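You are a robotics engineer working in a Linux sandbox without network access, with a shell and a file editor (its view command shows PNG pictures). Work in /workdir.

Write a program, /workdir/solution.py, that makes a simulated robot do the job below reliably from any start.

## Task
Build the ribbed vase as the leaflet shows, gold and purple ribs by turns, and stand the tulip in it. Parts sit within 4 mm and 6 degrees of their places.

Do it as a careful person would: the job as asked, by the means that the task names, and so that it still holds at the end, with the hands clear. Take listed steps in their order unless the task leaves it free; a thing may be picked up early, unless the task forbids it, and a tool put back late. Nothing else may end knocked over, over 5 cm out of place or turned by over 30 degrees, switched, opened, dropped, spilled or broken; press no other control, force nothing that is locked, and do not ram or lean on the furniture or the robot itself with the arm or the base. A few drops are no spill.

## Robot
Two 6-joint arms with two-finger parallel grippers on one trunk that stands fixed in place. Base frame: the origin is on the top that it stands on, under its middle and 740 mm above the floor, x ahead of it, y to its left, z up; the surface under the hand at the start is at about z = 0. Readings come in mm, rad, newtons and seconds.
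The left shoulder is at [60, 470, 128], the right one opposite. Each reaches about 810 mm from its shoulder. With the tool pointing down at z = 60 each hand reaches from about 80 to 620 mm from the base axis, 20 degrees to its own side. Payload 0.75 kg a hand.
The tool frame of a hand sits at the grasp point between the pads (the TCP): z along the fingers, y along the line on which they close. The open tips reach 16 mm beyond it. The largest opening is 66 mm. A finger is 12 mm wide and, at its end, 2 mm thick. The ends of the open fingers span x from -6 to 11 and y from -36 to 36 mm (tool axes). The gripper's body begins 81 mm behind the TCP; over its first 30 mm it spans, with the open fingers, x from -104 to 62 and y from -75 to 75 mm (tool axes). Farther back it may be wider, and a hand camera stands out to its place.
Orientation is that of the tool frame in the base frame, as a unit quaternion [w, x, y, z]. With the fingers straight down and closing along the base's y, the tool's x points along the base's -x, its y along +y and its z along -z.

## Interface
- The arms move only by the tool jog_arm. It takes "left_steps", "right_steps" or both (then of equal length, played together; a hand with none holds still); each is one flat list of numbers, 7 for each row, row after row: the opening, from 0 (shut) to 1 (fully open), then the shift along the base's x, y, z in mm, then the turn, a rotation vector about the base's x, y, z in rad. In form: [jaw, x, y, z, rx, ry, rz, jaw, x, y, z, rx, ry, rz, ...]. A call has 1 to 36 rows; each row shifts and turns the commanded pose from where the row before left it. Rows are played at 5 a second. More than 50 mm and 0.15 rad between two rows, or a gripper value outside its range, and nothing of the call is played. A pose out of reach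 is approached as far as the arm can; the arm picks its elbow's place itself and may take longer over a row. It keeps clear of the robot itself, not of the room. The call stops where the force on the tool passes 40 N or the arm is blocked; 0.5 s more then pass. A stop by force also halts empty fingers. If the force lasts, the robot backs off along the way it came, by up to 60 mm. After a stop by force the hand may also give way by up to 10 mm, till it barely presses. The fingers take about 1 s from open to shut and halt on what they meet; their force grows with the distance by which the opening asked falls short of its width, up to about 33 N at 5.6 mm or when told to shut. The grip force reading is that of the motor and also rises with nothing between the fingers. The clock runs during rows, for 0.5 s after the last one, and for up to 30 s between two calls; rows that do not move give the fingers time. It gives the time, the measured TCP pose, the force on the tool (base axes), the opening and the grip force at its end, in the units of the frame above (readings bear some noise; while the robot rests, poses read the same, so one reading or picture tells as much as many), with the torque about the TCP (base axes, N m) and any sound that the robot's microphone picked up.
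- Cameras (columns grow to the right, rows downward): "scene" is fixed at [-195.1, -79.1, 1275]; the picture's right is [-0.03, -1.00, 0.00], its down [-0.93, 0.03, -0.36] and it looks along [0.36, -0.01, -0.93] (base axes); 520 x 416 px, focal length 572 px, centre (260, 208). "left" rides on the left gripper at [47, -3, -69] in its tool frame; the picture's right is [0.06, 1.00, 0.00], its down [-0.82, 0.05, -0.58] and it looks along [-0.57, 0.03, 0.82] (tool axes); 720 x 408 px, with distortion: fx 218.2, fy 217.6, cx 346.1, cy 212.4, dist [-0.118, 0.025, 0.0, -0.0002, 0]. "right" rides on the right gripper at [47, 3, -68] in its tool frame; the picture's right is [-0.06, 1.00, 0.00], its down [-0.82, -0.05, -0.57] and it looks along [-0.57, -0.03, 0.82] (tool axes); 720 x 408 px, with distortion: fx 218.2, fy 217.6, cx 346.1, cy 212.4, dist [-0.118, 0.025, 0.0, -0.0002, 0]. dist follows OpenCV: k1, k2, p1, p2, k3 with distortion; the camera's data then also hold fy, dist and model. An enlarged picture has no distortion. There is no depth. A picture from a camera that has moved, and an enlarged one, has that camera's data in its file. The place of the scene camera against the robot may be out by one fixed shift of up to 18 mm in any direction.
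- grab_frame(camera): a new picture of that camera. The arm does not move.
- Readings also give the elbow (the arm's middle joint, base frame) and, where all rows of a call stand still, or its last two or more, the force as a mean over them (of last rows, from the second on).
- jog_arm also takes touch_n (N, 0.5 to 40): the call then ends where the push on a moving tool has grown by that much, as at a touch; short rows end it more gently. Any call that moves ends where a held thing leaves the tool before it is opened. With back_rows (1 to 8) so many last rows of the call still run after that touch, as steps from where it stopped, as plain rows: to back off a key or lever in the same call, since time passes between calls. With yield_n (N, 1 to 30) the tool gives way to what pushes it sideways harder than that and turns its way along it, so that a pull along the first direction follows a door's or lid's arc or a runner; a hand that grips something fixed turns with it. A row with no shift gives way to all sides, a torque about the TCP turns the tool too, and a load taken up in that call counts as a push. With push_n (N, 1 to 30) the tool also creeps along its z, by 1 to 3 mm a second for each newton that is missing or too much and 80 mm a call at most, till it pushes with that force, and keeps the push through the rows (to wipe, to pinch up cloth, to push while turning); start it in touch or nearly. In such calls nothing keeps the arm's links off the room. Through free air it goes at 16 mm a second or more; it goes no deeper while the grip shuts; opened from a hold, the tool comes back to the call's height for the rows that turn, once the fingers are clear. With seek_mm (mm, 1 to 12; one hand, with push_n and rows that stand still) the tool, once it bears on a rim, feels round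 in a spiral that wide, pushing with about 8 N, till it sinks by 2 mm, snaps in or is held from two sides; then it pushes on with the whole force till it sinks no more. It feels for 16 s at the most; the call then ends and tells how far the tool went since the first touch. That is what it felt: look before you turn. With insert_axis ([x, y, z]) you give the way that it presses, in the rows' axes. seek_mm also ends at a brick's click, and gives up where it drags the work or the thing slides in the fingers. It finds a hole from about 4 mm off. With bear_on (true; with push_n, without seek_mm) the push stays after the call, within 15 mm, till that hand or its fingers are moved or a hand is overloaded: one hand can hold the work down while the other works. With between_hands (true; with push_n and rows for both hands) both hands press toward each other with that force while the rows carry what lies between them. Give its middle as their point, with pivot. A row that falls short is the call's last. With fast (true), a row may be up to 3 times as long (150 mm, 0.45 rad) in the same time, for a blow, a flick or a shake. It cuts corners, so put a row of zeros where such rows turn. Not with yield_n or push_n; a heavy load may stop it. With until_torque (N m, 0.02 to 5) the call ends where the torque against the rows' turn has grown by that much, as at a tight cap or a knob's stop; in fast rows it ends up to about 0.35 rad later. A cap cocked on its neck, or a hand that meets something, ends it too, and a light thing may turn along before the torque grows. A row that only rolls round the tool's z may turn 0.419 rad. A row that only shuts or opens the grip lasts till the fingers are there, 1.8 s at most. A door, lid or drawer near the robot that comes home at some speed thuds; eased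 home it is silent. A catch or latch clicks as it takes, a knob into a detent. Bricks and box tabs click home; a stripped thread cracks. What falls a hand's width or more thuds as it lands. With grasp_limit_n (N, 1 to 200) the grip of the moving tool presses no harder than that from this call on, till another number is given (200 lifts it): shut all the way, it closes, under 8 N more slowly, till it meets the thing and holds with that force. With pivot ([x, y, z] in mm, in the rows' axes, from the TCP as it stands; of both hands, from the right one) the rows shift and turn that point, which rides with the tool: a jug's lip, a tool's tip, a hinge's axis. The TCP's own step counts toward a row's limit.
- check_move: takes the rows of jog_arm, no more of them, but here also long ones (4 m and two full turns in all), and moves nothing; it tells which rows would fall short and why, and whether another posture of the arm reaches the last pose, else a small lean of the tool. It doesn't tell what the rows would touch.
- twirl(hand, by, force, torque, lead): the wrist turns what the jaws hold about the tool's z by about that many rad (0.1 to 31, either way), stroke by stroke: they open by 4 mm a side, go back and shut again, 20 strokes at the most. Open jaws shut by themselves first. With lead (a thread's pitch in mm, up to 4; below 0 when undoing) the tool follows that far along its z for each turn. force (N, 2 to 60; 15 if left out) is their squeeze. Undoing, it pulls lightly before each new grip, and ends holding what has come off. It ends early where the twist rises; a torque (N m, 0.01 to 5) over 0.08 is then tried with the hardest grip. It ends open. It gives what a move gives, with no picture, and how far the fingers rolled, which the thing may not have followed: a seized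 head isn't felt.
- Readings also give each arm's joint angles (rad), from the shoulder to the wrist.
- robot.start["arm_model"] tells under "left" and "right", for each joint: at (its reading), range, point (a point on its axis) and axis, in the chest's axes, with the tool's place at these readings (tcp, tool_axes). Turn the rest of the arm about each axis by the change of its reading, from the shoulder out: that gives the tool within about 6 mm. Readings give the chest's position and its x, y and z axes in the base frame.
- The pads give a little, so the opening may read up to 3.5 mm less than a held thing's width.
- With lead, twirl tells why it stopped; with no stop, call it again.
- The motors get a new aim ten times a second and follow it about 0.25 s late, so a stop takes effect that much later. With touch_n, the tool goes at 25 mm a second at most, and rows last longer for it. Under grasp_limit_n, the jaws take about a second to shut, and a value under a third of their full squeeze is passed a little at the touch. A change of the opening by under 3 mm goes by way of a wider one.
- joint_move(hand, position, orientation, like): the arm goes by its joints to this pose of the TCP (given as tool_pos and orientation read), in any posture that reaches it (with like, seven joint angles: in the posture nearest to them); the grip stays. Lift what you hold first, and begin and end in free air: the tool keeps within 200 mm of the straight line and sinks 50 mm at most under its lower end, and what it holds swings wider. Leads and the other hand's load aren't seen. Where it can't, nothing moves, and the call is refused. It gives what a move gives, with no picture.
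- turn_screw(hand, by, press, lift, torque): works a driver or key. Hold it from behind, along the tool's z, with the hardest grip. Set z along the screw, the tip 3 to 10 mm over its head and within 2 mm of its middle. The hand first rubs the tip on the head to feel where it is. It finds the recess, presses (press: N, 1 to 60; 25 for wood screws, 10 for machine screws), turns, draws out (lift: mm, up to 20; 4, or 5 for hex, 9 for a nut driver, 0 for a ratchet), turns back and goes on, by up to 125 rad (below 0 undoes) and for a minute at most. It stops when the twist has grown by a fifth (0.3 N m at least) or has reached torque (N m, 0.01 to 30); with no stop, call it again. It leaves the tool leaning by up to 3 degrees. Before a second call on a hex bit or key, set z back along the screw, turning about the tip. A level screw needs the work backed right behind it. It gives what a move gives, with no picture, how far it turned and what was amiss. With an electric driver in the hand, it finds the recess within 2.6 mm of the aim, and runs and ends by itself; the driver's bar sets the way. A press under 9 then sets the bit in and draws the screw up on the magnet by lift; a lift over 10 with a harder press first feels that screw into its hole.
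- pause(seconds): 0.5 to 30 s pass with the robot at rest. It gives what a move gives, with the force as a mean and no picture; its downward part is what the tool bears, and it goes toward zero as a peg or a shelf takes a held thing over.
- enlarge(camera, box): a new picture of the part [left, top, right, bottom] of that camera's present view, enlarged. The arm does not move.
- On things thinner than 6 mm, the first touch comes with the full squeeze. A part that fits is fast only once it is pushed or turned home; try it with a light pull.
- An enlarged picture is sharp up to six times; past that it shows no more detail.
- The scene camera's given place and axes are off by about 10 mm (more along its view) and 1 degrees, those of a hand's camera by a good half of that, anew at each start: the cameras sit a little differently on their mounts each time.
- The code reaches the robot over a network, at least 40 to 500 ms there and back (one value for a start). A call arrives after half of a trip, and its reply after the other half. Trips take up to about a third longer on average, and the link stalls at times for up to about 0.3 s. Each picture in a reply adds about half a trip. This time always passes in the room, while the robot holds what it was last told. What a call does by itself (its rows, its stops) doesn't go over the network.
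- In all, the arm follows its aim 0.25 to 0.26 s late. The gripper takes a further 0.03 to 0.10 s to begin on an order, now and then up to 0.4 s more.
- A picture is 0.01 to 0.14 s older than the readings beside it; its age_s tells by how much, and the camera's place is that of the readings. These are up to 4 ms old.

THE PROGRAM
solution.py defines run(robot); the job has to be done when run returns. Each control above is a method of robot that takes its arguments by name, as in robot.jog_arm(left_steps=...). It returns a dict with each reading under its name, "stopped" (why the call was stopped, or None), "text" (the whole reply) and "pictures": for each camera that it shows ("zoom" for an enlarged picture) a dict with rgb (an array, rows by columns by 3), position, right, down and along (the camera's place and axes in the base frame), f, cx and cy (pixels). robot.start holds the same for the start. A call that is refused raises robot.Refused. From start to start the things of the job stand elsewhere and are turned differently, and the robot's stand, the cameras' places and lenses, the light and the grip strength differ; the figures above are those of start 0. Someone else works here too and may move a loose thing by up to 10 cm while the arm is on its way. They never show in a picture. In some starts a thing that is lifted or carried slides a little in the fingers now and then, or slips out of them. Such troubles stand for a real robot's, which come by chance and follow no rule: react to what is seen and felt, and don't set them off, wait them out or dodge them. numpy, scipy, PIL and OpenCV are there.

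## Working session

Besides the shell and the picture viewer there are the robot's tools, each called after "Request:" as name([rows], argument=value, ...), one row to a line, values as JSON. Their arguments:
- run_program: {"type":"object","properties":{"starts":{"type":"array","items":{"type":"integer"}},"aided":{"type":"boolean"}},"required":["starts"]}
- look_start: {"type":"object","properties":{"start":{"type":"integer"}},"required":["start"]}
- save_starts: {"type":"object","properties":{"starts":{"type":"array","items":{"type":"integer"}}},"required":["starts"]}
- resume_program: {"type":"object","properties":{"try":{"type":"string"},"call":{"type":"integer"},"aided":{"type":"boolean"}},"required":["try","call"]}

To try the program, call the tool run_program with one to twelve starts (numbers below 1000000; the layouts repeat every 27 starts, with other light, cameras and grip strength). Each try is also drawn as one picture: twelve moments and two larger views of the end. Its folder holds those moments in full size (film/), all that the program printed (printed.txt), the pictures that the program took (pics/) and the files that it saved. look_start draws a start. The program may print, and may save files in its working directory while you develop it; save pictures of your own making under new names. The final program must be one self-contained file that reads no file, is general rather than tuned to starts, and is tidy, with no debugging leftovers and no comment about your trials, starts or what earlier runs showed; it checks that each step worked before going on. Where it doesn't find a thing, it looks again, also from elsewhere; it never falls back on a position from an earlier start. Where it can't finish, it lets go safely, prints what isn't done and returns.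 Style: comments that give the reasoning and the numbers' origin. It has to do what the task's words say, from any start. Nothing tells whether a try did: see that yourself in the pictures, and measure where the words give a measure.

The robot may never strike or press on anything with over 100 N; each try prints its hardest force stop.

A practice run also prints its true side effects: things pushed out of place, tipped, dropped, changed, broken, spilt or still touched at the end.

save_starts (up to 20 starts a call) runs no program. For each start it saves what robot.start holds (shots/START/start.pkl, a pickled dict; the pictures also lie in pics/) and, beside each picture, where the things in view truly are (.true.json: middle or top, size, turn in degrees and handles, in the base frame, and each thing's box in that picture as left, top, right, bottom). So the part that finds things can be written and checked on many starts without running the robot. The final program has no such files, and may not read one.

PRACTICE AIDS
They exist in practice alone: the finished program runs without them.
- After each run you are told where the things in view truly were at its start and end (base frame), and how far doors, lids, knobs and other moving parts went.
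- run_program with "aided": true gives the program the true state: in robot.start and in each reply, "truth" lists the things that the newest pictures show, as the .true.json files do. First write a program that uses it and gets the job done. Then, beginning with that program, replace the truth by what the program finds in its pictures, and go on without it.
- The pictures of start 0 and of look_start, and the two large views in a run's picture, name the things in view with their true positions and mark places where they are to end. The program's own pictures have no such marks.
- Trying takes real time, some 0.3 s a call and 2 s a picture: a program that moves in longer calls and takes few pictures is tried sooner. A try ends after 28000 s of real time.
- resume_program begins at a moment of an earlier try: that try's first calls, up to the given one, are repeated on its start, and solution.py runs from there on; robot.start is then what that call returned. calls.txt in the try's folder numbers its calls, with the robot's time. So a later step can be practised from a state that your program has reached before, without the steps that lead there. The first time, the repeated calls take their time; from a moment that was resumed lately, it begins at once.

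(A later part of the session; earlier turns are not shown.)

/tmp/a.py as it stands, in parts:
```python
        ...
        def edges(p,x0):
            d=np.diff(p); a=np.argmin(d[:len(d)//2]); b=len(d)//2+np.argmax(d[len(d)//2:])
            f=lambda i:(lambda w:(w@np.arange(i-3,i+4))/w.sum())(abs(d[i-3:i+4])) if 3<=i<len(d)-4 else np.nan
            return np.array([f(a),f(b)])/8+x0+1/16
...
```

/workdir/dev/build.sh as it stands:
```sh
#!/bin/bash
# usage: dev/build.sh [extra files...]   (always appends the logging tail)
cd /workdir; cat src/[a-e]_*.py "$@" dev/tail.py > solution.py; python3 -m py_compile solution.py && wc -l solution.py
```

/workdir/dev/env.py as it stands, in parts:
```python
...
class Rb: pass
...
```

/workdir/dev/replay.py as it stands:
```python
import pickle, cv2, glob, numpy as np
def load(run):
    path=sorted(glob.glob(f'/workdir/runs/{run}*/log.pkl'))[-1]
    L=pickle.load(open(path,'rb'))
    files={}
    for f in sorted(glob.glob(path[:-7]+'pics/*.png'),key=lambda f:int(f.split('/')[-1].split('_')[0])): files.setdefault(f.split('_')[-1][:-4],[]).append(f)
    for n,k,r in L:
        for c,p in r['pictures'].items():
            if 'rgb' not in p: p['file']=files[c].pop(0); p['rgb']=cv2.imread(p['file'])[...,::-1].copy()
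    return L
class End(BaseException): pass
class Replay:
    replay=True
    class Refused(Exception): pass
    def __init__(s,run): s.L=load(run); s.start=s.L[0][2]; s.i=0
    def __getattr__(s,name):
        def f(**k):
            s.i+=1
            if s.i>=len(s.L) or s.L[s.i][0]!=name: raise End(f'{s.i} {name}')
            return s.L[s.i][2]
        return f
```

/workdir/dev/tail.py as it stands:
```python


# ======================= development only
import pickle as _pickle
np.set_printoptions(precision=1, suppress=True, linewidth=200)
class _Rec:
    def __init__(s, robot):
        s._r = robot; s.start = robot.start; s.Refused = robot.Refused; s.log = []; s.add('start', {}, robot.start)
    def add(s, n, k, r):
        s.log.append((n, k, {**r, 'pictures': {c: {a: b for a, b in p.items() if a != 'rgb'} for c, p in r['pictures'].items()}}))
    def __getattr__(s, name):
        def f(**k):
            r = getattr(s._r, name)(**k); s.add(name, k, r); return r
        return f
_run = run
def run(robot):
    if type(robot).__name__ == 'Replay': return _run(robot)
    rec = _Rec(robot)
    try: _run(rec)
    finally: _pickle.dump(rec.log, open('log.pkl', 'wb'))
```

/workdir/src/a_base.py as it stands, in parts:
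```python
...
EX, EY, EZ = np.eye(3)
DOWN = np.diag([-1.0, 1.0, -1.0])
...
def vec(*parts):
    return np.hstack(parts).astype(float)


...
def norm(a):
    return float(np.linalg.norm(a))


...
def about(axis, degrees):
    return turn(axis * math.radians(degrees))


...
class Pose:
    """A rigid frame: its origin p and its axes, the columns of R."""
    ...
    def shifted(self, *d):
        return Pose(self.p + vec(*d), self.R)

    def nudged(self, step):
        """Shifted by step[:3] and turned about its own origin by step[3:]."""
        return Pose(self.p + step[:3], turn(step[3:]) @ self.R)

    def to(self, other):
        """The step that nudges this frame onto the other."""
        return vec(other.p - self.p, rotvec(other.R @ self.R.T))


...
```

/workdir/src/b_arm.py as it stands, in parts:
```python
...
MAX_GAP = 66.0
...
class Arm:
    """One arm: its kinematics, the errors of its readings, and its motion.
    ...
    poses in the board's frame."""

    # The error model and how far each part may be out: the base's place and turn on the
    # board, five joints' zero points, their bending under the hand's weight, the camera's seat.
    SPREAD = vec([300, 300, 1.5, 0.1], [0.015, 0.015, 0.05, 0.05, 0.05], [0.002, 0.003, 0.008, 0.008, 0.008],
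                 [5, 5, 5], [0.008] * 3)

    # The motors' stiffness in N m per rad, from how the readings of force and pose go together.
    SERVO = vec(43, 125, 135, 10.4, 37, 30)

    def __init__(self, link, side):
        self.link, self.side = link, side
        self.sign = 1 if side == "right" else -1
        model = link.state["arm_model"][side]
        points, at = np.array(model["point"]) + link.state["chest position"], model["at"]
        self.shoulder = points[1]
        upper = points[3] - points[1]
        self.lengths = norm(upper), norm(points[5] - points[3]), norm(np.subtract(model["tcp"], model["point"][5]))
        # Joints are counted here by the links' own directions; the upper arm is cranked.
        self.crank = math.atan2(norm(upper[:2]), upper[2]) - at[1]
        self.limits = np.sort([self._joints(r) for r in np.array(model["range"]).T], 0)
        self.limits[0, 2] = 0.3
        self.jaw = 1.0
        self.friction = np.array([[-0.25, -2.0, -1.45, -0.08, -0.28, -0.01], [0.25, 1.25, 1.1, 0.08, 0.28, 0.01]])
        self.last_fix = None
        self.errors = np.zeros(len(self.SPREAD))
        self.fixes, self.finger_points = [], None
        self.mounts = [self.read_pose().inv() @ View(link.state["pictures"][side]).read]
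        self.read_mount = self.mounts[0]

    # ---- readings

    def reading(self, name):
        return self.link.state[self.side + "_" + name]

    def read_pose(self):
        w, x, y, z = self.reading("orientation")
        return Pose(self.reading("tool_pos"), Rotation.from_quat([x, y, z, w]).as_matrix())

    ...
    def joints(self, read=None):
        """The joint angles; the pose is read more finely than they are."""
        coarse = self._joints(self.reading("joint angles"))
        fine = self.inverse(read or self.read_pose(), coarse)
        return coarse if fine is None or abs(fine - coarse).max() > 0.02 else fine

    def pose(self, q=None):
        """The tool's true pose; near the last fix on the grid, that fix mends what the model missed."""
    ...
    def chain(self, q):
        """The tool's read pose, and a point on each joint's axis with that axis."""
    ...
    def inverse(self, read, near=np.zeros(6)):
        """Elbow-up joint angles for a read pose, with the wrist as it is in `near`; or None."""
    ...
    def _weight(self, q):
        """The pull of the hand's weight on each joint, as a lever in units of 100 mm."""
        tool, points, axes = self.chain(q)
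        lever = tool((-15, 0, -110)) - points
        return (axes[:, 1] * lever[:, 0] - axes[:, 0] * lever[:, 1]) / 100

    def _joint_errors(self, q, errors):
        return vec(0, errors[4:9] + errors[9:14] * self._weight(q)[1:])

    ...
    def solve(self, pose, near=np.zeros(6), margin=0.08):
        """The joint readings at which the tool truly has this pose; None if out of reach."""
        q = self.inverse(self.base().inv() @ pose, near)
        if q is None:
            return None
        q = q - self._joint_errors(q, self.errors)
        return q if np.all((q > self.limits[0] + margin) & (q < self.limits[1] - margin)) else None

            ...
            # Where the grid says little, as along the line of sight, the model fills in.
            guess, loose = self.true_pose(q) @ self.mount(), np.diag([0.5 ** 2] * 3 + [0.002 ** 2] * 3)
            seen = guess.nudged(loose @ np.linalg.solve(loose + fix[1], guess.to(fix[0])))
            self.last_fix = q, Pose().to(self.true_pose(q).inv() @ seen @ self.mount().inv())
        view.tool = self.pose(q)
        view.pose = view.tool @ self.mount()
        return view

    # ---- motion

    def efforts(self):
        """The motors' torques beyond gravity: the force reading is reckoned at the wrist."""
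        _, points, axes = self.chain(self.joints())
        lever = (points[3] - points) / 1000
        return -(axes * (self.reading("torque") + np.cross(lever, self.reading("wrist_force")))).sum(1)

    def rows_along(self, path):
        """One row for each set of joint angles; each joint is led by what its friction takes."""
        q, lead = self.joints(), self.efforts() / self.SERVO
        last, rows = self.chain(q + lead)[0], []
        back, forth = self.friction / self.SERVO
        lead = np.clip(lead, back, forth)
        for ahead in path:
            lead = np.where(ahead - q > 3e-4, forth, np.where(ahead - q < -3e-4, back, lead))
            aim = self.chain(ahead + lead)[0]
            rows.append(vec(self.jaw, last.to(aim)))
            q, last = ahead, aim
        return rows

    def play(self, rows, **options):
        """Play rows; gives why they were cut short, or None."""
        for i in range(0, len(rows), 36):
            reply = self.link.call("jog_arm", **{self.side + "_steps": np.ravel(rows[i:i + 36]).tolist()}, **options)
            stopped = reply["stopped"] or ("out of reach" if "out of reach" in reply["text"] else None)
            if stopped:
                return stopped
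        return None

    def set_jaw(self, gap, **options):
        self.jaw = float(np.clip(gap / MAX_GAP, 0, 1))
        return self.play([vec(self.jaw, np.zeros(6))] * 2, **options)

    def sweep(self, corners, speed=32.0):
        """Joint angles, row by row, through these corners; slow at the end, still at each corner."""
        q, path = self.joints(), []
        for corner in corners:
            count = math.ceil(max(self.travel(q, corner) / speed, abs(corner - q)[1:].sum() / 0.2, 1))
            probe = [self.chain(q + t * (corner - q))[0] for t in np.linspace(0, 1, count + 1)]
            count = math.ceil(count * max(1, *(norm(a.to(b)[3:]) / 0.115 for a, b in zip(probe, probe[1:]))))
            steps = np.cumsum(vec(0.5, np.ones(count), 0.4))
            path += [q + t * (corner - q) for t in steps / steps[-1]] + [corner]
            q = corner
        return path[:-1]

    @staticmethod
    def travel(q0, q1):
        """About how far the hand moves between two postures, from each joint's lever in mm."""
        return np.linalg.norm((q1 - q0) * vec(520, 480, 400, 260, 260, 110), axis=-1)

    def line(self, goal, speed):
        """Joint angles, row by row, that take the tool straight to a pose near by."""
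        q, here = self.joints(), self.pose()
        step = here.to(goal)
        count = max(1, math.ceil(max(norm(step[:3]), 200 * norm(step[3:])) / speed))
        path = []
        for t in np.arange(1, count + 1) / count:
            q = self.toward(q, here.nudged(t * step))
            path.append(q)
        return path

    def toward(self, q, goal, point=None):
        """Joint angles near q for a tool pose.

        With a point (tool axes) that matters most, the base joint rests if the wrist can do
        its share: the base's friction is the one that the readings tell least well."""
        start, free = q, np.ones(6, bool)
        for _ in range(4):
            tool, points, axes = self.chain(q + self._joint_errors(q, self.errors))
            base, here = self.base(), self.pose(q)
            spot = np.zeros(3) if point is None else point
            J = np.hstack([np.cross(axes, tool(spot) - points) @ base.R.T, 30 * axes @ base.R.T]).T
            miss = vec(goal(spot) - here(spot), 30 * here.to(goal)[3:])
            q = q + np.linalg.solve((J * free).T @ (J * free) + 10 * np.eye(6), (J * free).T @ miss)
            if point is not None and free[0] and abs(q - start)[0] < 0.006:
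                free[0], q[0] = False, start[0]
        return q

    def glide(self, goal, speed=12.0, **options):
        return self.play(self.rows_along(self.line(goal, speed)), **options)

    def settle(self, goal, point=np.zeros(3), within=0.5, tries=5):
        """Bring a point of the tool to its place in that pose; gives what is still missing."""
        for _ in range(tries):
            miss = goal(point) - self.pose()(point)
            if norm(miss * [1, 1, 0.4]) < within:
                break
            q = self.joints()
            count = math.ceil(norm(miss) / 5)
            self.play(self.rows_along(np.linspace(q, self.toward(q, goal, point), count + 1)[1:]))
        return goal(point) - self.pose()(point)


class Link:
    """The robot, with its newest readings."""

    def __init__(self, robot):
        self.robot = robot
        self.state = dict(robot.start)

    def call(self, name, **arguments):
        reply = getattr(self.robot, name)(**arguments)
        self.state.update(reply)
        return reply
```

```bash
cd /workdir; cat > /tmp/d.py <<'EOF'
exec(open('/workdir/dev/env.py').read())
def data(run,h):
    L=load(run); rb=Rb(); rb.start=L[0][2]; link=Link(rb); a=Arm(link,h)
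    cmd=a.read_pose(); D=[]
    for i,(n,k,r) in enumerate(L[1:],1):
        link.state.update(r)
        if n=='jog_arm' and h+'_steps' in k:
            rows=np.reshape(k[h+'_steps'],(-1,7))
            for row in rows: cmd=cmd.nudged(row[1:])
            q=a.joints(); qc=a.inverse(cmd,q)
            D.append((i,r['time_s'],len(rows),qc,q,a.efforts(),a.read_pose().p))
    return [np.array(x) for x in zip(*D)]
i,t,n,qc,q,tau,p=data('013_start2','right')
np.set_printoptions(precision=1)
for k in list(range(1,16))+list(range(len(i)-8,len(i))):
    print(i[k],t[k],n[k],'dqc',np.round((qc[k]-qc[k-1])*1e3,1),'dq',np.round((q[k]-q[k-1])*1e3,1),'lag',np.round((qc[k]-q[k])*1e3,1),'tau/kp',np.round(tau[k]/Arm.SERVO*1e3,1))
print(p[-8:])
EOF
python3 /tmp/d.py
```

```text
3 8.7 4 dqc [-57.4 -15.9  89.2  42.6 -87.5 -66.4] dq [-53.3 -15.7  86.8  35.2 -84.4 -52.2] lag [-17.5 -30.5  38.9  32.9 -45.3 -27.3] tau/kp [ -3.4 -15.2  11.3   6.9  -7.4  -0.1]
4 9.6 1 dqc [ -0.2  -2.9   0.9   6.9  -0.3 -13. ] dq [ -1.6  -2.1   3.3   9.8  -1.2 -10.5] lag [-16.1 -31.3  36.5  30.1 -44.4 -29.8] tau/kp [ -4.9 -16.1  11.    6.8  -7.7  -0.2]
5 10.4 1 dqc [ -0.2  -0.1  -2.4 -16.5  16.4  -3.8] dq [ -0.9  -8.4   5.8 -10.8   0.3  -5.3] lag [-15.5 -23.   28.3  24.3 -28.2 -28.3] tau/kp [ -5.  -17.5  11.1  -6.    8.4  -1. ]
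6 11.3 1 dqc [  0.5  35.8 -26.3  23.7  -0.5   1. ] dq [ -0.8   5.9 -10.1  16.4   7.8  -3.8] lag [-14.2   6.8  12.1  31.5 -36.5 -23.5] tau/kp [ -0.5   8.  -12.6   7.9  -2.5   1.4]
7 13.0 5 dqc [ 12.7   5.9  43.6 -29.5 -32.6   8.7] dq [  8.9   6.6  25.  -23.5 -27.5   6.9] lag [-10.4   6.2  30.7  25.5 -41.6 -21.6] tau/kp [ 9.5  9.   9.7 -8.2 -8.1  0.9]
8 15.0 6 dqc [-18.1 -31.4 -84.3  24.2  81.9   9.7] dq [-12.   -1.5 -66.2  19.3  70.    9.7] lag [-16.4 -23.7  12.5  30.4 -29.7 -21.6] tau/kp [  0.9 -13.6 -13.1   7.7   8.2   1.2]
9 20.5 24 dqc [  226.5   473.8  -601.8  -189.4   343.2 -2153.5] dq [  202.2   436.6  -582.1  -148.6   315.  -2173.4] lag [  7.9  13.5  -7.2 -10.4  -1.5  -1.7] tau/kp [  5.3  12.8 -10.7 -10.    8.   -0.2]
10 22.0 4 dqc [ -23.8  -72.4  143.5   -9.4 -127.3  -12.1] dq [ -17.6  -31.4  117.4   -6.2 -111.9  -14.2] lag [  1.6 -27.5  18.9 -13.6 -16.9   0.4] tau/kp [  1.2 -23.3   8.1  -8.7  -7.5  -1. ]
11 22.9 1 dqc [ 0.  -5.2  6.8 18.7 15.5 -2.4] dq [-0.4 -8.9 15.4  9.3 -1.8 -8.1] lag [  2.  -23.8  10.3  -4.2   0.5   6.1] tau/kp [ -2.6 -15.6  11.7   4.9   3.8  -0.1]
12 23.9 2 dqc [  0.1  -3.6 -31.3 -19.3   6.    5.1] dq [ -1.6  -3.5 -15.1 -10.8   9.5   3. ] lag [  3.6 -23.9  -6.  -12.7  -3.    8.2] tau/kp [ -0.2 -16.  -10.3  -7.1   4.3   1.1]
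13 24.9 1 dqc [ 12.8  -0.1  25.5  -4.5 -19.1   6.4] dq [  7.6  -1.6   9.2  -2.7 -14.    8.2] lag [  8.8 -22.4  10.3 -14.5  -8.1   6.4] tau/kp [  2.7 -19.3   8.9  -9.3  -7.4   1. ]
14 26.4 4 dqc [ -0.9   3.2  19.4   0.5 -14.3  -0.3] dq [  3.3  -0.7  21.3  -4.1 -15.7   2.6] lag [  4.6 -18.5   8.5  -9.9  -6.7   3.5] tau/kp [  0.7 -20.1   6.1  -7.7  -1.7  -0.1]
15 28.3 6 dqc [-10.8  37.7 -95.   18.4  80.7  -7.9] dq [ -7.    7.7 -80.1  16.2  72.   -8.6] lag [ 0.8 11.5 -6.5 -7.7  2.   4.3] tau/kp [ -3.8  10.6 -10.    7.4   7.3  -1.6]
16 30.8 9 dqc [-191.8 -222.5  271.7   54.2  200.1 -703. ] dq [-200.4 -186.2  244.5   66.   213.3 -703.2] lag [  9.4 -24.8  20.7 -19.5 -11.1   4.5] tau/kp [ -2.5 -16.9  10.1   3.2   7.2  -2.4]
17 32.3 4 dqc [-21.9 -10.3  71.1 -32.4 -81.9 -23.9] dq [-26.  -10.   70.1 -27.6 -67.9 -27.3] lag [ 13.5 -25.1  21.7 -24.4 -25.2   7.9] tau/kp [ -9.8 -23.3   7.6  -4.4  -8.2  -0.2]
49 83.2 3 dqc [ -2.3   0.3  43.9  22.4 -41.3  -4.7] dq [  0.3   1.2  28.5   9.3 -34.1   0.8] lag [  7.5 -23.1   9.7 -11.2  -9.3   2.5] tau/kp [  1.4 -22.2   5.    7.3  -4.4  -0.6]
50 85.1 6 dqc [ -9.4  34.  -97.   -1.8  89.7  -5.4] dq [ -9.6  -1.2 -82.    1.3  82.2  -8.1] lag [  7.7  12.1  -5.2 -14.2  -1.8   5.2] tau/kp [  0.6   8.4 -12.5  -8.    7.8   0.3]
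51 86.4 3 dqc [0. 0. 0. 0. 0. 0.] dq [-0.1  3.6 -8.6  0.7  9.4  0.1] lag [  7.8   8.5   3.4 -15.  -11.2   5.1] tau/kp [ -7.5   9.3 -12.4   6.3   7.1  -1. ]
52 87.4 2 dqc [0. 0. 0. 0. 0. 0.] dq [-0.3  0.8 -1.8 -0.   1.  -0.3] lag [  8.1   7.7   5.2 -15.  -12.2   5.4] tau/kp [ -9.2  11.9 -10.    9.2   7.3  -1. ]
53 88.5 2 dqc [0. 0. 0. 0. 0. 0.] dq [-0.1  0.6 -1.1 -0.   0.6 -0.1] lag [  8.2   7.1   6.3 -15.  -12.8   5.4] tau/kp [-10.5   9.9  -8.7  11.1   6.6  -2.1]
54 89.6 2 dqc [0. 0. 0. 0. 0. 0.] dq [-0.1  0.6 -1.1 -0.   0.6 -0.1] lag [  8.3   6.5   7.5 -15.  -13.3   5.5] tau/kp [ 0.9 11.6 -7.8  9.8  6.4 -0.7]
55 90.7 2 dqc [0. 0. 0. 0. 0. 0.] dq [-0.1  0.6 -1.1 -0.   0.6 -0.1] lag [  8.3   5.9   8.6 -15.  -13.9   5.6] tau/kp [ 2.4  7.6 -8.4  4.3  6.2  0.4]
56 91.8 2 dqc [0. 0. 0. 0. 0. 0.] dq [-0.3  0.8 -1.4 -0.   0.7 -0.3] lag [  8.6   5.2  10.  -14.9 -14.6   5.8] tau/kp [-11.5  10.5  -5.8   7.2   6.3  -1.7]
[[ 268.6 -118.9  222.5]
 [ 270.6 -122.7  247.5]
 [ 270.5 -122.7  248.6]
 [ 270.7 -122.6  248.8]
 [ 270.8 -122.5  248.9]
 [ 270.9 -122.4  249. ]
 [ 271.  -122.3  249.1]
 [ 271.2 -122.2  249.2]]
```

```bash
cd /workdir; cat >> /tmp/d.py <<'EOF'
print()
for run in ('013_start2','013_start6'):
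  L=load(run); rb=Rb(); rb.start=L[0][2]; link=Link(rb); a=Arm(link,'right')
  i,t,n,qc,q,tau,p=data(run,'right')
  for k in range(0,len(i)):
    if n[k]>6 or (k and n[k-1]>6) or (k+1<len(i) and n[k+1]>6):
      print(i[k],n[k],a.chain(q[k]+tau[k]/Arm.SERVO)[0].to(a.chain(qc[k])[0])*[1,1,1,1e3,1e3,1e3], np.round((qc[k]-q[k]-tau[k]/Arm.SERVO)*1e3), np.round(q[k],2).tolist())
EOF
python3 /tmp/d.py | tail -48; python3 - <<'EOF'
import pickle
L=pickle.load(open('/workdir/runs/013_start2/log.pkl','rb'))
print(L[2][2]['text'][:900]); print(L[2][2].keys())
EOF
```

```text
 [ 270.6 -122.7  247.5]
 [ 270.5 -122.7  248.6]
 [ 270.7 -122.6  248.8]
 [ 270.8 -122.5  248.9]
 [ 270.9 -122.4  249. ]
 [ 271.  -122.3  249.1]
 [ 271.2 -122.2  249.2]]

2 20 [ 1.2  0.  -2.7 30.6 -0.2 -0.7] [-14. -14.  28.  21. -39. -15.] [0.97, 0.05, 1.47, 0.04, 1.39, 2.89]
3 4 [ 0.5  0.2 -1.8 33.5 -2.6  7.6] [-14. -15.  28.  26. -38. -27.] [0.91, 0.03, 1.56, 0.08, 1.3, 2.83]
8 6 [ 2.6  0.2 -3.  29.7 -2.   1.3] [-17. -10.  26.  23. -38. -23.] [0.91, 0.04, 1.52, 0.09, 1.35, 2.83]
9 24 [-0.3  1.8 -1.3  4.4 -2.8  4.7] [ 3.  1.  3. -0. -9. -1.] [1.11, 0.47, 0.94, -0.06, 1.67, 0.66]
10 4 [ 0.5 -0.7 -1.3  0.4 -5.6 -0.6] [ 0. -4. 11. -5. -9.  1.] [1.09, 0.44, 1.05, -0.07, 1.56, 0.64]
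15 6 [  1.1   0.1  -1.3  -5.7 -13.4  -2.9] [  5.   1.   4. -15.  -5.   6.] [1.09, 0.43, 1.01, -0.06, 1.61, 0.64]
16 9 [  0.8   0.3  -0.8  -2.6 -28.4   3.3] [ 12.  -8.  11. -23. -18.   7.] [0.89, 0.25, 1.25, 0.01, 1.82, -0.06]
17 4 [ -2.5   3.   -3.6  -9.9 -19.4  15.4] [ 23.  -2.  14. -20. -17.   8.] [0.87, 0.24, 1.32, -0.02, 1.75, -0.09]
22 6 [  0.5   0.8  -4.7  -8.5 -21.2   2.1] [ 12.  -2.  18. -20. -22.   9.] [0.87, 0.23, 1.28, -0.01, 1.8, -0.09]
23 18 [-0.9  0.3 -4.3  0.8  9.2 -2.7] [ -2.   1.  14.   8. -10.   1.] [1.01, 0.35, 1.1, 0.03, 1.69, 1.84]
24 4 [-0.8  1.7  0.5 14.3  3.2  7.2] [-1. -3.  3. 11. -9. -8.] [0.97, 0.33, 1.21, 0.04, 1.61, 1.82]
29 5 [ 1.1  1.7 -3.7  8.2 10.4 -0.1] [ -6.   5.   6.  13. -11.  -6.] [0.97, 0.33, 1.15, 0.04, 1.66, 1.81]
30 16 [ -0.1   2.3  -2.9  -0.6 -13.1   5.6] [ 11.   2.   8. -12. -16.   5.] [1.05, 0.04, 1.48, -0.01, 1.56, 0.34]
31 4 [ -1.    2.5  -2.7  -5.1 -15.2   5.5] [ 17.   3.   7. -17. -13.  12.] [1.02, 0.01, 1.56, -0.02, 1.48, 0.31]
36 6 [  0.    1.5  -4.1  -5.  -15.9  -0.6] [ 13.   1.  13. -17. -18.  13.] [1.01, 0.01, 1.51, -0.01, 1.54, 0.31]
37 15 [  1.2   1.1  -3.8  11.5 -40.2  -1.6] [ 12. -17.  32. -24. -50.   0.] [0.88, 0.18, 1.34, 0.26, 1.53, -1.19]
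38 4 [ -1.5   2.2   1.2  20.6 -39.1   2.2] [ 16. -24.  24. -17. -44.   5.] [0.86, 0.18, 1.42, 0.23, 1.47, -1.24]
43 6 [  0.9   0.3  -5.    9.4 -35.9 -11.6] [ 11. -20.  39. -23. -53.   9.] [0.86, 0.17, 1.36, 0.24, 1.52, -1.23]
44 15 [ 2.7 -0.3 -2.6 -2.2 -9.4 -9.5] [ -2.   1.   8.  -9. -11.   7.] [1.06, 0.43, 1.0, -0.01, 1.79, 0.27]
45 4 [ -0.7   0.1  -0.2  -6.9 -19.4  10.5] [ 11.  -4.   6. -20.  -6.  -1.] [1.01, 0.41, 1.1, 0.02, 1.7, 0.25]
2 20 [ 0.1 -0.6 -1.1 37.2 10.2 -0.2] [-20. -17.  27.  35. -33. -21.] [0.97, 0.05, 1.48, 0.04, 1.38, 2.9]
3 4 [-0.4  1.1 -3.6 31.5  2.2  7.4] [-12. -12.  29.  28. -38. -25.] [0.9, 0.03, 1.56, 0.09, 1.31, 2.83]
8 5 [-0.8  1.6 -5.5 29.1  4.4  9.2] [-10. -10.  33.  27. -41. -23.] [0.92, 0.03, 1.52, 0.08, 1.34, 2.83]
9 23 [-1.8  2.3 -2.5 -1.4 -1.2 11.8] [ 6.  4.  3. -1. -6. -5.] [1.12, 0.47, 0.95, -0.07, 1.66, 0.67]
10 4 [-1.  -1.3  3.4 10.2 -0.4 -3.3] [ -1. -12.   5.   4.  -3.   3.] [1.1, 0.45, 1.06, -0.08, 1.55, 0.64]
15 6 [ 0.7 -1.1 -2.6 -6.9 -1.7  0.5] [-0.  0.  8. -5. -3. -1.] [1.09, 0.44, 1.0, -0.07, 1.61, 0.64]
16 10 [  1.    0.9  -2.4  -6.8 -26.   10.8] [ 14.  -4.  11. -24. -19.   1.] [0.89, 0.25, 1.25, 0.0, 1.82, -0.06]
17 4 [ -1.2   2.1  -1.8  -2.8 -17.4  12.4] [ 15.  -4.  10. -15. -15.   4.] [0.87, 0.24, 1.32, -0.03, 1.75, -0.09]
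22 6 [  2.7  -2.7  -2.6  -4.3 -24.5  -4.3] [  1. -10.  20. -21. -22.   4.] [0.89, 0.24, 1.27, -0.01, 1.8, -0.09]
23 18 [ 2.  -2.3 -3.9  1.   8.3 -8.1] [-11.  -2.  17.   7. -10.  -2.] [1.0, 0.36, 1.1, 0.02, 1.7, 1.84]
24 4 [ 0.8 -2.  -1.   9.9  6.7 -0.7] [-10.  -7.  13.  11. -10. -10.] [0.96, 0.34, 1.2, 0.04, 1.61, 1.82]
29 5 [ 0.6  0.7 -0.8 20.6 17.1 -4. ] [-13.  -2.   6.  26. -11.  -7.] [0.96, 0.33, 1.14, 0.03, 1.66, 1.81]
30 16 [-0.5 -0.4 -1.3 -3.5 -6.3  3.6] [ 5. -2.  7. -7. -5.  1.] [1.05, 0.05, 1.47, -0.01, 1.58, 0.34]
31 4 [-2.2  0.9 -1.4 -0.1 -4.3  7.8] [10. -3.  8. -4. -7.  2.] [1.02, 0.02, 1.56, -0.03, 1.49, 0.31]
36 6 [  0.6   0.   -5.8  -1.4 -15.2  -0.3] [  7.  -4.  24. -14. -26.   7.] [1.03, 0.02, 1.51, -0.02, 1.55, 0.31]
37 14 [ -0.4   1.4  -5.6   7.7 -35.1   3.7] [ 15. -15.  35. -22. -49.  -2.] [0.88, 0.18, 1.35, 0.26, 1.52, -1.2]
38 4 [ -0.7   1.3   2.1  23.3 -36.8  -5.1] [ 11. -26.  24. -14. -42.   8.] [0.86, 0.18, 1.42, 0.23, 1.47, -1.24]
43 6 [ -0.8   0.1  -4.6  12.4 -38.3  -6.7] [ 14. -25.  44. -23. -56.   6.] [0.86, 0.17, 1.36, 0.25, 1.53, -1.23]
44 15 [ -2.2   2.1  -3.4  -4.3 -12.5   2.5] [ 13.  -0.  12. -12. -14.   9.] [1.06, 0.43, 1.0, -0.01, 1.79, 0.26]
45 4 [ -0.2  -0.3  -2.8  -7.  -11.    6.3] [  7.  -2.  12. -13. -10.  -1.] [1.03, 0.41, 1.1, 0.02, 1.7, 0.25]
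time_s: 7.2
left_tool_pos: [309.6, 220.4, 258.3]
left_orientation: [-0.007, 0.379, 0.925, -0.003]
left_wrist_force: [6.3, -7.1, 4.7]
left_torque: [0.1, 0.18, -0.01]
left_finger_gap: 66.3
left_finger_force: 0.1
left_joint angles: [0.778, -0.009, 0.0, 1.482, 0.01, 1.681, 0.003]
left_elbow: [99.0, 429.6, 429.5]
right_tool_pos: [258.6, -169.1, 252.6]
right_orientation: [-0.059, 0.815, 0.568, 0.1]
right_wrist_force: [6.1, 8.4, 4.5]
right_torque: [-0.13, 0.03, 0.05]
right_finger_gap: 66.0
right_finger_force: 0.1
right_joint angles: [0.967, -0.147, 0.0, 1.672, 0.04, 1.386, 2.887]
right_elbow: [68.1, -457.2, 434.9]
right joints allow a turn about the tool's z of: [0.175, -5.934]
chest position: [0.1, -0.1, 127.9]
chest axes: [[1.0, 0.0, 0.0], [0.0, 1.0, 0.0], [0.0, 0.0, 1.0]]
dict_keys(['stopped', 'text', 'time_s', 'left_tool_pos', 'left_orientation', 'left_wrist_force', 'left_torque', 'left_finger_gap', 'left_finger_force', 'left_joint angles', 'left_elbow', 'right_tool_pos', 'right_orientation', 'right_wrist_force', 'right_torque', 'right_finger_gap', 'right_finger_force', 'right_joint angles', 'right_elbow', "right joints allow a turn about the tool's z of", 'chest position', 'chest axes', 'truth', 'pictures'])
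```

```bash
cd /workdir; cat > /tmp/e.py <<'EOF'
exec(open('/workdir/dev/env.py').read())
def data(run,h):
    L=pickle.load(open(glob.glob(f'/workdir/runs/{run}*/log.pkl')[0],'rb')); rb=Rb(); rb.start=load(run)[0][2]; link=Link(rb); a=Arm(link,h)
    D=[]; q0=a.joints(); acc=Pose()
    for i,(n,k,r) in enumerate(L[1:],1):
        link.state.update(r)
        if n=='jog_arm' and h+'_steps' in k:
            if r['stopped'] or 'out of reach' in r['text'] or 'push_n' in k: break
            for row in np.reshape(k[h+'_steps'],(-1,7)): acc=acc.nudged(row[1:])
            if abs(a.efforts()/a.SERVO).max()<0.03: D.append((acc,a.joints(),a.efforts()))
    return a,q0,D
def sag(a,q,x):
    tool,P,X=a.chain(q); lev=tool((x[6]*100,0,-110))-P; w=(X[:,1]*lev[:,0]-X[:,0]*lev[:,1])/100
    s1,s2=math.sin(q[1]),math.sin(q[1]+q[2])
    return vec(0,x[0]*w[1]+x[4]*s1+x[7]*s2,x[1]*w[2]+x[5]*s2,x[2]*w[3],x[3]*w[4],0)
np.set_printoptions(precision=1)
S=[]
for run,h in (('013_start2','right'),('013_start6','right'),('013_start11','right'),('013_start14','right'),('005','right'),('005','left'),('006_start6','right'),('006_start6','left'),('006_start11','left'),('009','left'),('011','right')):
    a,q0,D=data(run,h); S.append((a,q0,D))
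    def res(x):
        c0=a.chain(q0+x[8:14])[0]
        return np.hstack([a.inverse(Pose(c0.p+acc.p,acc.R@c0.R),q)-q-tau/a.SERVO-sag(a,q,x) for acc,q,tau in D]+[x[:8]*0.02*vec(1,1,1,1,1,1,.1,1)])
    r=least_squares(res,np.zeros(14)+1e-3,loss='soft_l1',f_scale=0.005)
    print(run,h,len(D),r.x[:8]*1e3,'c0',r.x[8:]*1e3,'sag0',sag(a,q0,r.x)*1e3,'rms',np.sqrt((r.fun[:-8].reshape(-1,6)**2).mean(0))*1e3)
EOF
python3 /tmp/e.py
```

```text
013_start2 right 55 [ -3.5   0.2  32.5  -6.8  -3.  -10.1  36.4   3.4] c0 [ -1.2 -12.4 -12.8   1.    2.7  -0. ] sag0 [  0.  -14.3  -9.3  -1.    0.2   0. ] rms [5.2 4.2 3.7 4.7 3.9 3. ]
013_start6 right 55 [  -1.2   -2.     3.7   -6.3    0.8    1.8 -201.4   -9.5] c0 [  0.1 -17.4  -3.5   1.3  -0.8   1.5] sag0 [  0.  -14.5  -4.5   0.6  -0.7   0. ] rms [4.5 4.4 4.9 5.3 4.9 3.6]
013_start11 right 55 [ -1.3 -12.    6.1  12.1  -4.3  39.2 -58.6 -15.9] c0 [ -1.1 -27.9   7.9   0.8  -2.4   1.9] sag0 [  0.  -24.4   2.9   0.3   0.3   0. ] rms [5.4 3.4 3.3 4.7 3.3 3.4]
013_start14 right 55 [  0.6  -3.1  -1.    2.7 -20.   -2.2 900.4  -6.4] c0 [ -0.2  -6.6 -22.5  -0.6   8.4  -0.8] sag0 [  0.  -14.   -9.7   0.7  -1.5   0. ] rms [5.3 3.9 4.  5.3 4.4 3.7]
005 right 33 [-20.8  20.1  11.  -14.   41.1 -69.7  48.8  58.1] c0 [  0.8  -6.3 -12.7   2.2   1.2   1.2] sag0 [  0.   -5.8 -10.6  -0.    0.8   0. ] rms [5.7 3.4 5.9 2.7 4.4 2.7]
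005 left 0 [-0.  -0.  -0.  -0.  -0.  -0.  -1.2 -0. ] c0 [1. 1. 1. 1. 1. 1.] sag0 [ 0. -0. -0.  0.  0.  0.] rms [nan nan nan nan nan nan]
006_start6 right 34 [ -15.8    6.    16.3   -1.9   28.7  -23.3 -177.5   38.2] c0 [  2.7 -15.9  -2.3  -1.3  -0.9   0. ] sag0 [  0.  -20.3  -4.5   2.3  -0.2   0. ] rms [6.  5.7 6.7 5.3 5.9 4.6]
006_start6 left 10 [  44.5  -68.7   22.7   61.4 -145.8  155.7  798.5 -118.1] c0 [ -0.6 -13.3  -7.9  13.  -29.2  -1.4] sag0 [  0.  -11.7 -15.   14.1 -31.5   0. ] rms [7.3 4.2 4.2 6.3 6.3 2.4]
006_start11 left 10 [  28.   -10.4  -32.9  -25.5  -78.    26.  -372.9 -101. ] c0 [ -1.8 -11.6  -6.2   2.5  -2.3  -1.9] sag0 [ 0.  -6.6 -8.2  8.1 -6.9  0. ] rms [4.6 2.8 2.  5.  2.1 4.1]
009 left 17 [  2.4   0.2  -8.   -2.6 -10.8  -6.  849.9 -19.6] c0 [  0.4 -11.8  -6.5  -1.7   2.9   0.9] sag0 [  0.  -14.   -5.3  -5.    1.5   0. ] rms [5.8 3.5 2.7 5.2 2.9 5.7]
011 right 79 [  32.3  -41.    10.6   45.8 -119.1  120.4 -276.3 -112.4] c0 [ -2.9 -19.5  -7.7   2.3   6.2   1.2] sag0 [  0.  -22.   -7.7   2.5   5.7   0. ] rms [5.2 5.  4.4 5.  4.9 4. ]/tmp/e.py:24: RuntimeWarning: Mean of empty slice.
  print(run,h,len(D),r.x[:8]*1e3,'c0',r.x[8:]*1e3,'sag0',sag(a,q0,r.x)*1e3,'rms',np.sqrt((r.fun[:-8].reshape(-1,6)**2).mean(0))*1e3)
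numpy/_core/_methods.py:136: RuntimeWarning: invalid value encountered in divide
  ret = um.true_divide(
```

```bash
cd /workdir; python3 - <<'EOF'
s=open('src/b_arm.py').read()
a=s.index('    # ---- motion'); b=s.index('class Link:')
new='''    # ---- motion

    def _sag(self, q):
        """How far the command must lie above the joints to carry the arm's weight."""
        return self.SAG * self._weight(q)

    def anchor(self):
        """Find the command again after a stop has changed it: the motors' torques tell the lag."""
        q = self.joints()
        _, points, axes = self.chain(q)
        lever = (points[3] - points) / 1000
        torques = -(axes * (self.reading("torque") + np.cross(lever, self.reading("wrist_force")))).sum(1)
        self.command = q + self._sag(q) + torques / self.SERVO
        self.edges = np.outer([-1, 1], self.BAND)

    def rows_along(self, path):
        """A row for each set of joint angles, led by what each joint's friction takes.

        The last rows let the arm come to rest and then take the lead off, or it would creep on."""
        q, commands = self.joints(), []
        middle, half = self.edges.mean(0), (self.edges[1] - self.edges[0]) / 2
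        self.before = ([q] * 4 + list(path))[-5]
        for ahead in path:
            self.drive = np.clip((ahead - q) * min(len(path), 4) / self.CREEP, -1, 1)
            commands.append(ahead + self._sag(ahead) + middle + half * self.drive)
            q = ahead
        self.held = commands[-1]
        commands += [self.held] * 3 + [self.held - half * self.drive]
        poses = [self.chain(c)[0] for c in [self.command] + commands]
        self.command = commands[-1]
        return [vec(self.jaw, a.to(b)) for a, b in zip(poses, poses[1:])]

    def learn_friction(self):
        """A joint that has just slid stands at an edge of its dead band; one that stuck, inside it."""
        q = self.joints()
        lag, moved = self.held - q - self._sag(q), q - self.before
        for j, band in enumerate(self.BAND):
            slid = abs(moved[j]) > 1.3 * self.CREEP
            if slid or abs(self.drive[j]) == 1:
                way = 1 if (moved if slid else self.drive)[j] > 0 else -1
                near, far = self.edges[::-way, j]
                near = lag[j] + (0 if slid else 0.15 * way * band)
                far = near - way * np.clip(way * (near - far), 1.2 * band, (1.7 if abs(moved[j]) > 0.02 else 2.6) * band)
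                self.edges[::-way, j] = near, far

    def follow(self, path, free=True):
        return self.link.follow({self: path}, free)

    def set_jaw(self, gap, **options):
        self.jaw = float(np.clip(gap / MAX_GAP, 0, 1))
        self.link.call("jog_arm", **{self.side + "_steps": [self.jaw, 0, 0, 0, 0, 0, 0] * 2}, **options)

    def sweep(self, corners, speed=32.0):
        """Joint angles, row by row, through these corners; slow at the end, still at each corner."""
        q, path = self.joints(), []
        for corner in corners:
            count = math.ceil(max(self.travel(q, corner) / speed, abs(corner - q)[1:].sum() / 0.2, 1))
            probe = [self.chain(q + t * (corner - q))[0] for t in np.linspace(0, 1, count + 1)]
            count = math.ceil(count * max(1, *(norm(a.to(b)[3:]) / 0.1 for a, b in zip(probe, probe[1:]))))
            steps = np.cumsum(vec(0.4, np.ones(count), 0.5, 0.2))
            path += [q + t * (corner - q) for t in steps / steps[-1]]
            q = corner
        return path

    @staticmethod
    def travel(q0, q1):
        """About how far the hand moves between two postures, from each joint's lever in mm."""
        return np.linalg.norm((q1 - q0) * vec(520, 480, 400, 260, 260, 110), axis=-1)

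    def toward(self, q, goal, point=np.zeros(3)):
        """Joint angles near q for a tool pose, of which this point (tool axes) matters most."""
        for _ in range(4):
            tool, points, axes = self.chain(q + self._joint_errors(q, self.errors))
            base, here = self.base(), self.pose(q)
            J = np.hstack([np.cross(axes, tool(point) - points) @ base.R.T, 60 * axes @ base.R.T]).T
            miss = vec(goal(point) - here(point), 60 * here.to(goal)[3:])
            q = q + np.linalg.solve(J.T @ J + 10 * np.eye(6), J.T @ miss)
        return q

    def glide(self, goal, speed=10.0, free=True):
        """Take the tool straight to a pose near by; speed is in mm a row."""
        q, here = self.joints(), self.pose()
        step = here.to(goal)
        count = max(1, math.ceil(max(norm(step[:3]), 200 * norm(step[3:])) / speed))
        shares = np.cumsum(vec(np.ones(count), [0.4] * (speed > 4 and count > 1)))
        path = []
        for share in shares / shares[-1]:
            q = self.toward(q, here.nudged(share * step))
            path.append(q)
        return self.follow(path, free)

    def settle(self, goal, point=np.zeros(3), within=0.5, tries=5):
        """Bring a point of the tool to its place in that pose; gives what is still missing."""
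        for _ in range(tries):
            if norm((goal(point) - self.pose()(point)) * [1, 1, 0.4]) < within:
                break
            self.glide(goal, 4)
        return goal(point) - self.pose()(point)


'''
s=s[:a]+new+s[b:]
s=s.replace('''    SERVO = vec(43, 125, 135, 10.4, 37, 30)
''','''    SERVO = vec(43, 125, 135, 10.4, 37, 30)
    # In rad: half of the dead band that friction gives each joint, its sag for each unit of
    # _weight, and how far it creeps in one call at the band's edge.
    BAND = vec(0.0055, 0.014, 0.009, 0.0075, 0.007, 0.0005)
    SAG = vec(0, -0.005, -0.003, 0, 0, 0)
    CREEP = 0.001
''')
s=s.replace('''        self.friction = np.array([[-0.25, -2.0, -1.45, -0.08, -0.28, -0.01], [0.25, 1.25, 1.1, 0.08, 0.28, 0.01]])
''','')
s=s.replace('''        self.read_mount = self.mounts[0]

''','''        self.read_mount = self.mounts[0]
        self.command = self.joints() + self._sag(self.joints())
        self.edges = np.outer([-1, 1], self.BAND)

''')
s+='''
    def follow(self, paths, free=True):
        """Move arms along their joint paths together; gives why they were cut short, or None.

        `free` says that they touch nothing, so that what they miss tells of their friction."""
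        rows = {arm: arm.rows_along(path) for arm, path in paths.items()}
        count = max(map(len, rows.values()))
        rows = {arm: r + [vec(arm.jaw, np.zeros(6))] * (count - len(r)) for arm, r in rows.items()}
        # Long moves are split so that the last call has the rows that matter.
        for end in range(count % 36 or 36, count + 1, 36):
            reply = self.call("jog_arm", **{arm.side + "_steps": np.ravel(r[max(end - 36, 0):end]).tolist()
                                            for arm, r in rows.items()})
            stopped = reply["stopped"] or ("out of reach" if "out of reach" in reply["text"] else None)
            if stopped:
                for arm in paths:
                    arm.anchor()
                return stopped
        if free:
            for arm in paths:
                arm.learn_friction()
        return None
'''
open('src/b_arm.py','w').write(s)
EOF
cat > dev/p0.py <<'EOF'


def hand_pose(p, yaw=0.0, tilt=0.0, roll=0.0):
    """Fingers down, the camera on the side that faces away from `yaw`; tilt swings the tips toward yaw."""
    return Pose(p, about(EZ, yaw) @ about(EY, -tilt) @ about(EX, roll) @ DOWN)

def go(arm, *poses):
    return arm.follow(arm.sweep([arm.solve(p) for p in poses]))
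EOF
cat > dev/p5.py <<'EOF'
def run(robot):
    link = Link(robot); rng = np.random.default_rng(int(robot.start['right_tool_pos'][0]*10))
    L, R = arms = [Arm(link, "left"), Arm(link, "right")]
    for a in arms: a.errors[:2] = [-250, 60]
    go(L, hand_pose((60, 280, 260), -45))
    tip = vec(0, 0, 80); E = []
    for k in range(8):
        g = hand_pose((rng.uniform(-30, 30), rng.uniform(-150, 0), 250), rng.uniform(-120, 120), rng.uniform(-15, 15))
        if R.solve(g) is None: continue
        go(R, g); out = [R.pose()(tip) - g(tip)]
        g = g.shifted(8, -8, -18)
        R.glide(g, 6); out.append(R.pose()(tip) - g(tip))
        for i in range(3): R.settle(g, tip, 0.1, 1); out.append(R.pose()(tip) - g(tip))
        g = g.shifted(0, 0, -6); R.glide(g, 2); out.append(R.pose()(tip) - g(tip))
        g = g.shifted(0, 0, 20); R.glide(g, 4); out.append(R.pose()(tip) - g(tip))
        if k < 3: print(*out)
        E.append(out)
    print('rms', *np.sqrt(np.mean(np.square(E), 0))); print(R.edges*1e3)
EOF
dev/build.sh dev/p0.py dev/p5.py
```

```text
692 solution.py
```

Request:
run_program(starts=[2,6,11], aided=true)

```text
start 2: the program ran to its end; ended at 134 s after 51 calls; force stops 0; side effects: none; picture: runs/014_start2/film.png
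truly, at the start (base frame, mm): gold vase rib middle [180.0, 85.0, 84.0], turned -180.0 degrees; purple vase rib middle [180.0, -185.0, 84.0], turned -180.0 degrees; gold vase rib middle [190.0, 140.0, 84.0], turned 0.0 degrees; purple vase rib middle [190.0, -240.0, 84.0], turned 0.0 degrees; gold vase rib middle [180.0, 195.0, 84.0], turned -180.0 degrees; purple vase rib middle [180.0, -295.0, 84.0], turned -180.0 degrees; teal vase tube middle [315.0, 100.0, 87.0], turned -90.0 degrees; gold vase collar middle [96.0, -304.0, 14.0], turned -170.0 degrees; red glitter tulip middle [358.0, -171.0, 19.0], turned -9.0 degrees; marble vase foot middle [215.0, -50.0, 19.0], turned -90.0 degrees; teal project board middle [240.0, -50.0, 22.0], turned -90.0 degrees; vase leaflet middle [510.0, -50.0, 133.0], turned -90.0 degrees
truly, at the end (base frame, mm): gold vase rib middle [180.0, 85.0, 84.0], turned -180.0 degrees; purple vase rib middle [180.0, -185.0, 84.0], turned -180.0 degrees; gold vase rib middle [190.0, 140.0, 84.0], turned 0.0 degrees; purple vase rib middle [190.0, -240.0, 84.0], turned 0.0 degrees; gold vase rib middle [180.0, 195.0, 84.0], turned -180.0 degrees; purple vase rib middle [180.0, -295.0, 84.0], turned -180.0 degrees; teal vase tube middle [315.0, 100.0, 87.0], turned -90.0 degrees; gold vase collar middle [96.0, -304.0, 14.0], turned -170.0 degrees; red glitter tulip middle [358.0, -171.0, 19.0], turned -9.0 degrees; marble vase foot middle [215.0, -50.0, 19.0], turned -90.0 degrees; teal project board middle [240.0, -50.0, 22.0], turned -90.0 degrees; vase leaflet middle [510.0, -50.0, 133.0], turned -90.0 degrees
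[-0.6  2.1 -6. ] [ 2.5 -0.9  0.2] [-1.7 -0.8 -0.6] [ 1.  -2.1  1.7] [-2.3  1.6  1.8] [ 2.  -1.6  0.2] [-2.4  0.7  2.5]
[ 3.  -1.8 -0.1] [ 1.3  0.6 -1.3] [-0.6 -1.   0.6] [-0.1 -1.   2.2] [-0.2  2.1  0.8] [-1.3 -1.   0.5] [ 0.7  0.3 -2.1]
rms [1.4 1.3 2.5] [2.2 1.1 2.2] [1.4 0.9 2. ] [0.8 1.  1.3] [1.2 1.2 1.3] [1.3 1.7 1.7] [1.5 0.9 2. ]
[[ -8.7   5.6 -23.2   5.3   4.6  -6.9]
 [ -2.1  22.4  -9.2  14.3  13.   -5.6]]

start 6: the program ran to its end; ended at 142 s after 58 calls; force stops 0; side effects: none; picture: runs/014_start6/film.png
truly, at the start (base frame, mm): gold vase rib middle [230.0, 35.0, 84.0], turned -180.0 degrees; purple vase rib middle [230.0, -235.0, 84.0], turned -180.0 degrees; gold vase rib middle [240.0, 90.0, 84.0], turned 0.0 degrees; purple vase rib middle [240.0, -290.0, 84.0], turned 0.0 degrees; gold vase rib middle [230.0, 145.0, 84.0], turned -180.0 degrees; purple vase rib middle [230.0, -345.0, 84.0], turned -180.0 degrees; teal vase tube middle [365.0, 50.0, 87.0], turned -90.0 degrees; gold vase collar middle [376.0, -402.0, 15.0], turned 38.0 degrees; red glitter tulip middle [368.0, -175.0, 16.0], turned 118.0 degrees; marble vase foot middle [265.0, -100.0, 19.0], turned -90.0 degrees; teal project board middle [290.0, -100.0, 22.0], turned -90.0 degrees; vase leaflet middle [560.0, -100.0, 133.0], turned -90.0 degrees
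truly, at the end (base frame, mm): gold vase rib middle [230.0, 35.0, 84.0], turned -180.0 degrees; purple vase rib middle [230.0, -235.0, 84.0], turned -180.0 degrees; gold vase rib middle [240.0, 90.0, 84.0], turned 0.0 degrees; purple vase rib middle [240.0, -290.0, 84.0], turned 0.0 degrees; gold vase rib middle [230.0, 145.0, 84.0], turned -180.0 degrees; purple vase rib middle [230.0, -345.0, 84.0], turned -180.0 degrees; teal vase tube middle [365.0, 50.0, 87.0], turned -90.0 degrees; gold vase collar middle [376.0, -402.0, 15.0], turned 38.0 degrees; red glitter tulip middle [368.0, -175.0, 16.0], turned 118.0 degrees; marble vase foot middle [265.0, -100.0, 19.0], turned -90.0 degrees; teal project board middle [290.0, -100.0, 22.0], turned -90.0 degrees; vase leaflet middle [560.0, -100.0, 133.0], turned -90.0 degrees
[-2.9 -2.4 -4.7] [3.3 2.3 1.3] [ 0.1 -1.1  0.1] [-0.1  1.8  0.6] [ 0.7 -0.3  0.4] [-1.1  0.4 -2.2] [ 0.2 -0.4  1. ]
[-0.3  1.7  1.1] [0.7 0.5 1.2] [-2.  -1.1 -1.1] [1.8 1.1 0.5] [0.4 1.3 0.5] [ 0.8 -0.6 -1. ] [ 0.8  0.2 -1.4]
[-0.3 -0.8  1.3] [ 1.6 -0.1 -3. ] [-2.7  0.5 -0.8] [ 2.5 -0.5  2.2] [-0.5  2.   0.5] [0.9 0.9 0.3] [-0.4 -0.7 -0.6]
rms [1.3 1.9 4.4] [1.5 1.6 3.6] [1.8 1.  0.8] [1.2 1.1 1.5] [1.2 1.  0.7] [1.  1.3 1.3] [1.4 2.  2.2]
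[[ -0.3   9.  -29.5 -15.4  16.7   7.1]
 [  6.3  25.8 -18.7  -4.8  25.1   8.4]]

start 11: the program ran to its end; ended at 151 s after 58 calls; force stops 0; side effects: none; picture: runs/014_start11/film.png
truly, at the start (base frame, mm): gold vase rib middle [180.0, 85.0, 84.0], turned -180.0 degrees; purple vase rib middle [180.0, -185.0, 84.0], turned -180.0 degrees; gold vase rib middle [190.0, 140.0, 84.0], turned 0.0 degrees; purple vase rib middle [190.0, -240.0, 84.0], turned 0.0 degrees; gold vase rib middle [180.0, 195.0, 84.0], turned -180.0 degrees; purple vase rib middle [180.0, -295.0, 84.0], turned -180.0 degrees; teal vase tube middle [315.0, 100.0, 87.0], turned -90.0 degrees; gold vase collar middle [349.0, -273.0, 15.0], turned -172.0 degrees; red glitter tulip middle [367.0, -123.0, 15.0], turned -158.0 degrees; vase leaflet middle [510.0, -50.0, 133.0], turned -90.0 degrees; marble vase foot middle [215.0, -50.0, 19.0], turned -90.0 degrees; teal project board middle [240.0, -50.0, 22.0], turned -90.0 degrees
truly, at the end (base frame, mm): gold vase rib middle [180.0, 85.0, 84.0], turned -180.0 degrees; purple vase rib middle [180.0, -185.0, 84.0], turned -180.0 degrees; gold vase rib middle [190.0, 140.0, 84.0], turned 0.0 degrees; purple vase rib middle [190.0, -240.0, 84.0], turned 0.0 degrees; gold vase rib middle [180.0, 195.0, 84.0], turned -180.0 degrees; purple vase rib middle [180.0, -295.0, 84.0], turned -180.0 degrees; teal vase tube middle [315.0, 100.0, 87.0], turned -90.0 degrees; gold vase collar middle [349.0, -273.0, 15.0], turned -172.0 degrees; red glitter tulip middle [367.0, -123.0, 15.0], turned -158.0 degrees; marble vase foot middle [215.0, -50.0, 19.0], turned -90.0 degrees; teal project board middle [240.0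, -50.0, 22.0], turned -90.0 degrees; vase leaflet middle [510.0, -50.0, 133.0], turned -90.0 degrees
[ 0.5  1.4 -5.1] [-0.5  0.4  0.4] [-1.5  0.7  0.2] [-0.5 -0.3  0.4] [-0.2 -0.8  0.6] [2.1 3.7 0.3] [-0.2  0.7  2.5]
[ 1.4 -0.6 -1.2] [ 0.2  0.4 -1.6] [-2.4  1.5  0.2] [-0.1  0.1  0.4] [-0.3 -0.5  2. ] [-0.   1.1  2.1] [ 0.  -1.   0.2]
[-2.1  2.6 -0.3] [ 0.3  2.  -0.3] [-0.2 -0.2 -0.9] [-0.7 -0.8  0.7] [ 2.4  1.6 -6.7] [ 0.5 -0.  -5.6] [-1.9 -0.8  1.2]
rms [1.8 1.2 2.3] [1.7 2.4 2.9] [1.7 1.  1.5] [1.1 1.1 1.9] [1.3 1.3 2.7] [1.5 1.5 2.3] [1.7 0.8 1.8]
[[ -3.3 -18.8 -19.2   0.9   7.   -4.2]
 [  3.3  15.8  -3.9   9.9  16.3  -3.6]]
```

```bash
cd /workdir; cat > dev/p6.py <<'EOF'
def run(robot):
    link = Link(robot)
    L, R = arms = [Arm(link, "left"), Arm(link, "right")]
    for a in arms: a.errors[:2] = [-250, 60]
    go(L, hand_pose((60, 280, 260), -45))
    go(R, hand_pose((0, -80, 250), 20))
    D = []
    def step(d, rest=3):
        c = R.command + d
        row = vec(1, R.chain(R.command)[0].to(R.chain(c)[0])); R.command = c
        link.call('jog_arm', right_steps=row.tolist() + [1, 0, 0, 0, 0, 0, 0] * rest)
        D.append((link.state['time_s'], c, R.joints()))
    def wait(s):
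        link.call('pause', seconds=s); D.append((link.state['time_s'], R.command, R.joints()))
    b = vec(1, -2, 1.5, 1, -1, 1) * 1e-3
    for k in range(14): step(1.5 * b)
    for k in range(20): step(-1.5 * b)
    step(25 * b, 0)
    for k in range(4): wait(0.5)
    step(-25 * b, 0)
    for k in range(4): wait(0.5)
    wait(5); wait(10)
    _pickle.dump(D, open('D.pkl', 'wb'))
EOF
dev/build.sh dev/p0.py dev/p6.py
```

```text
697 solution.py
```

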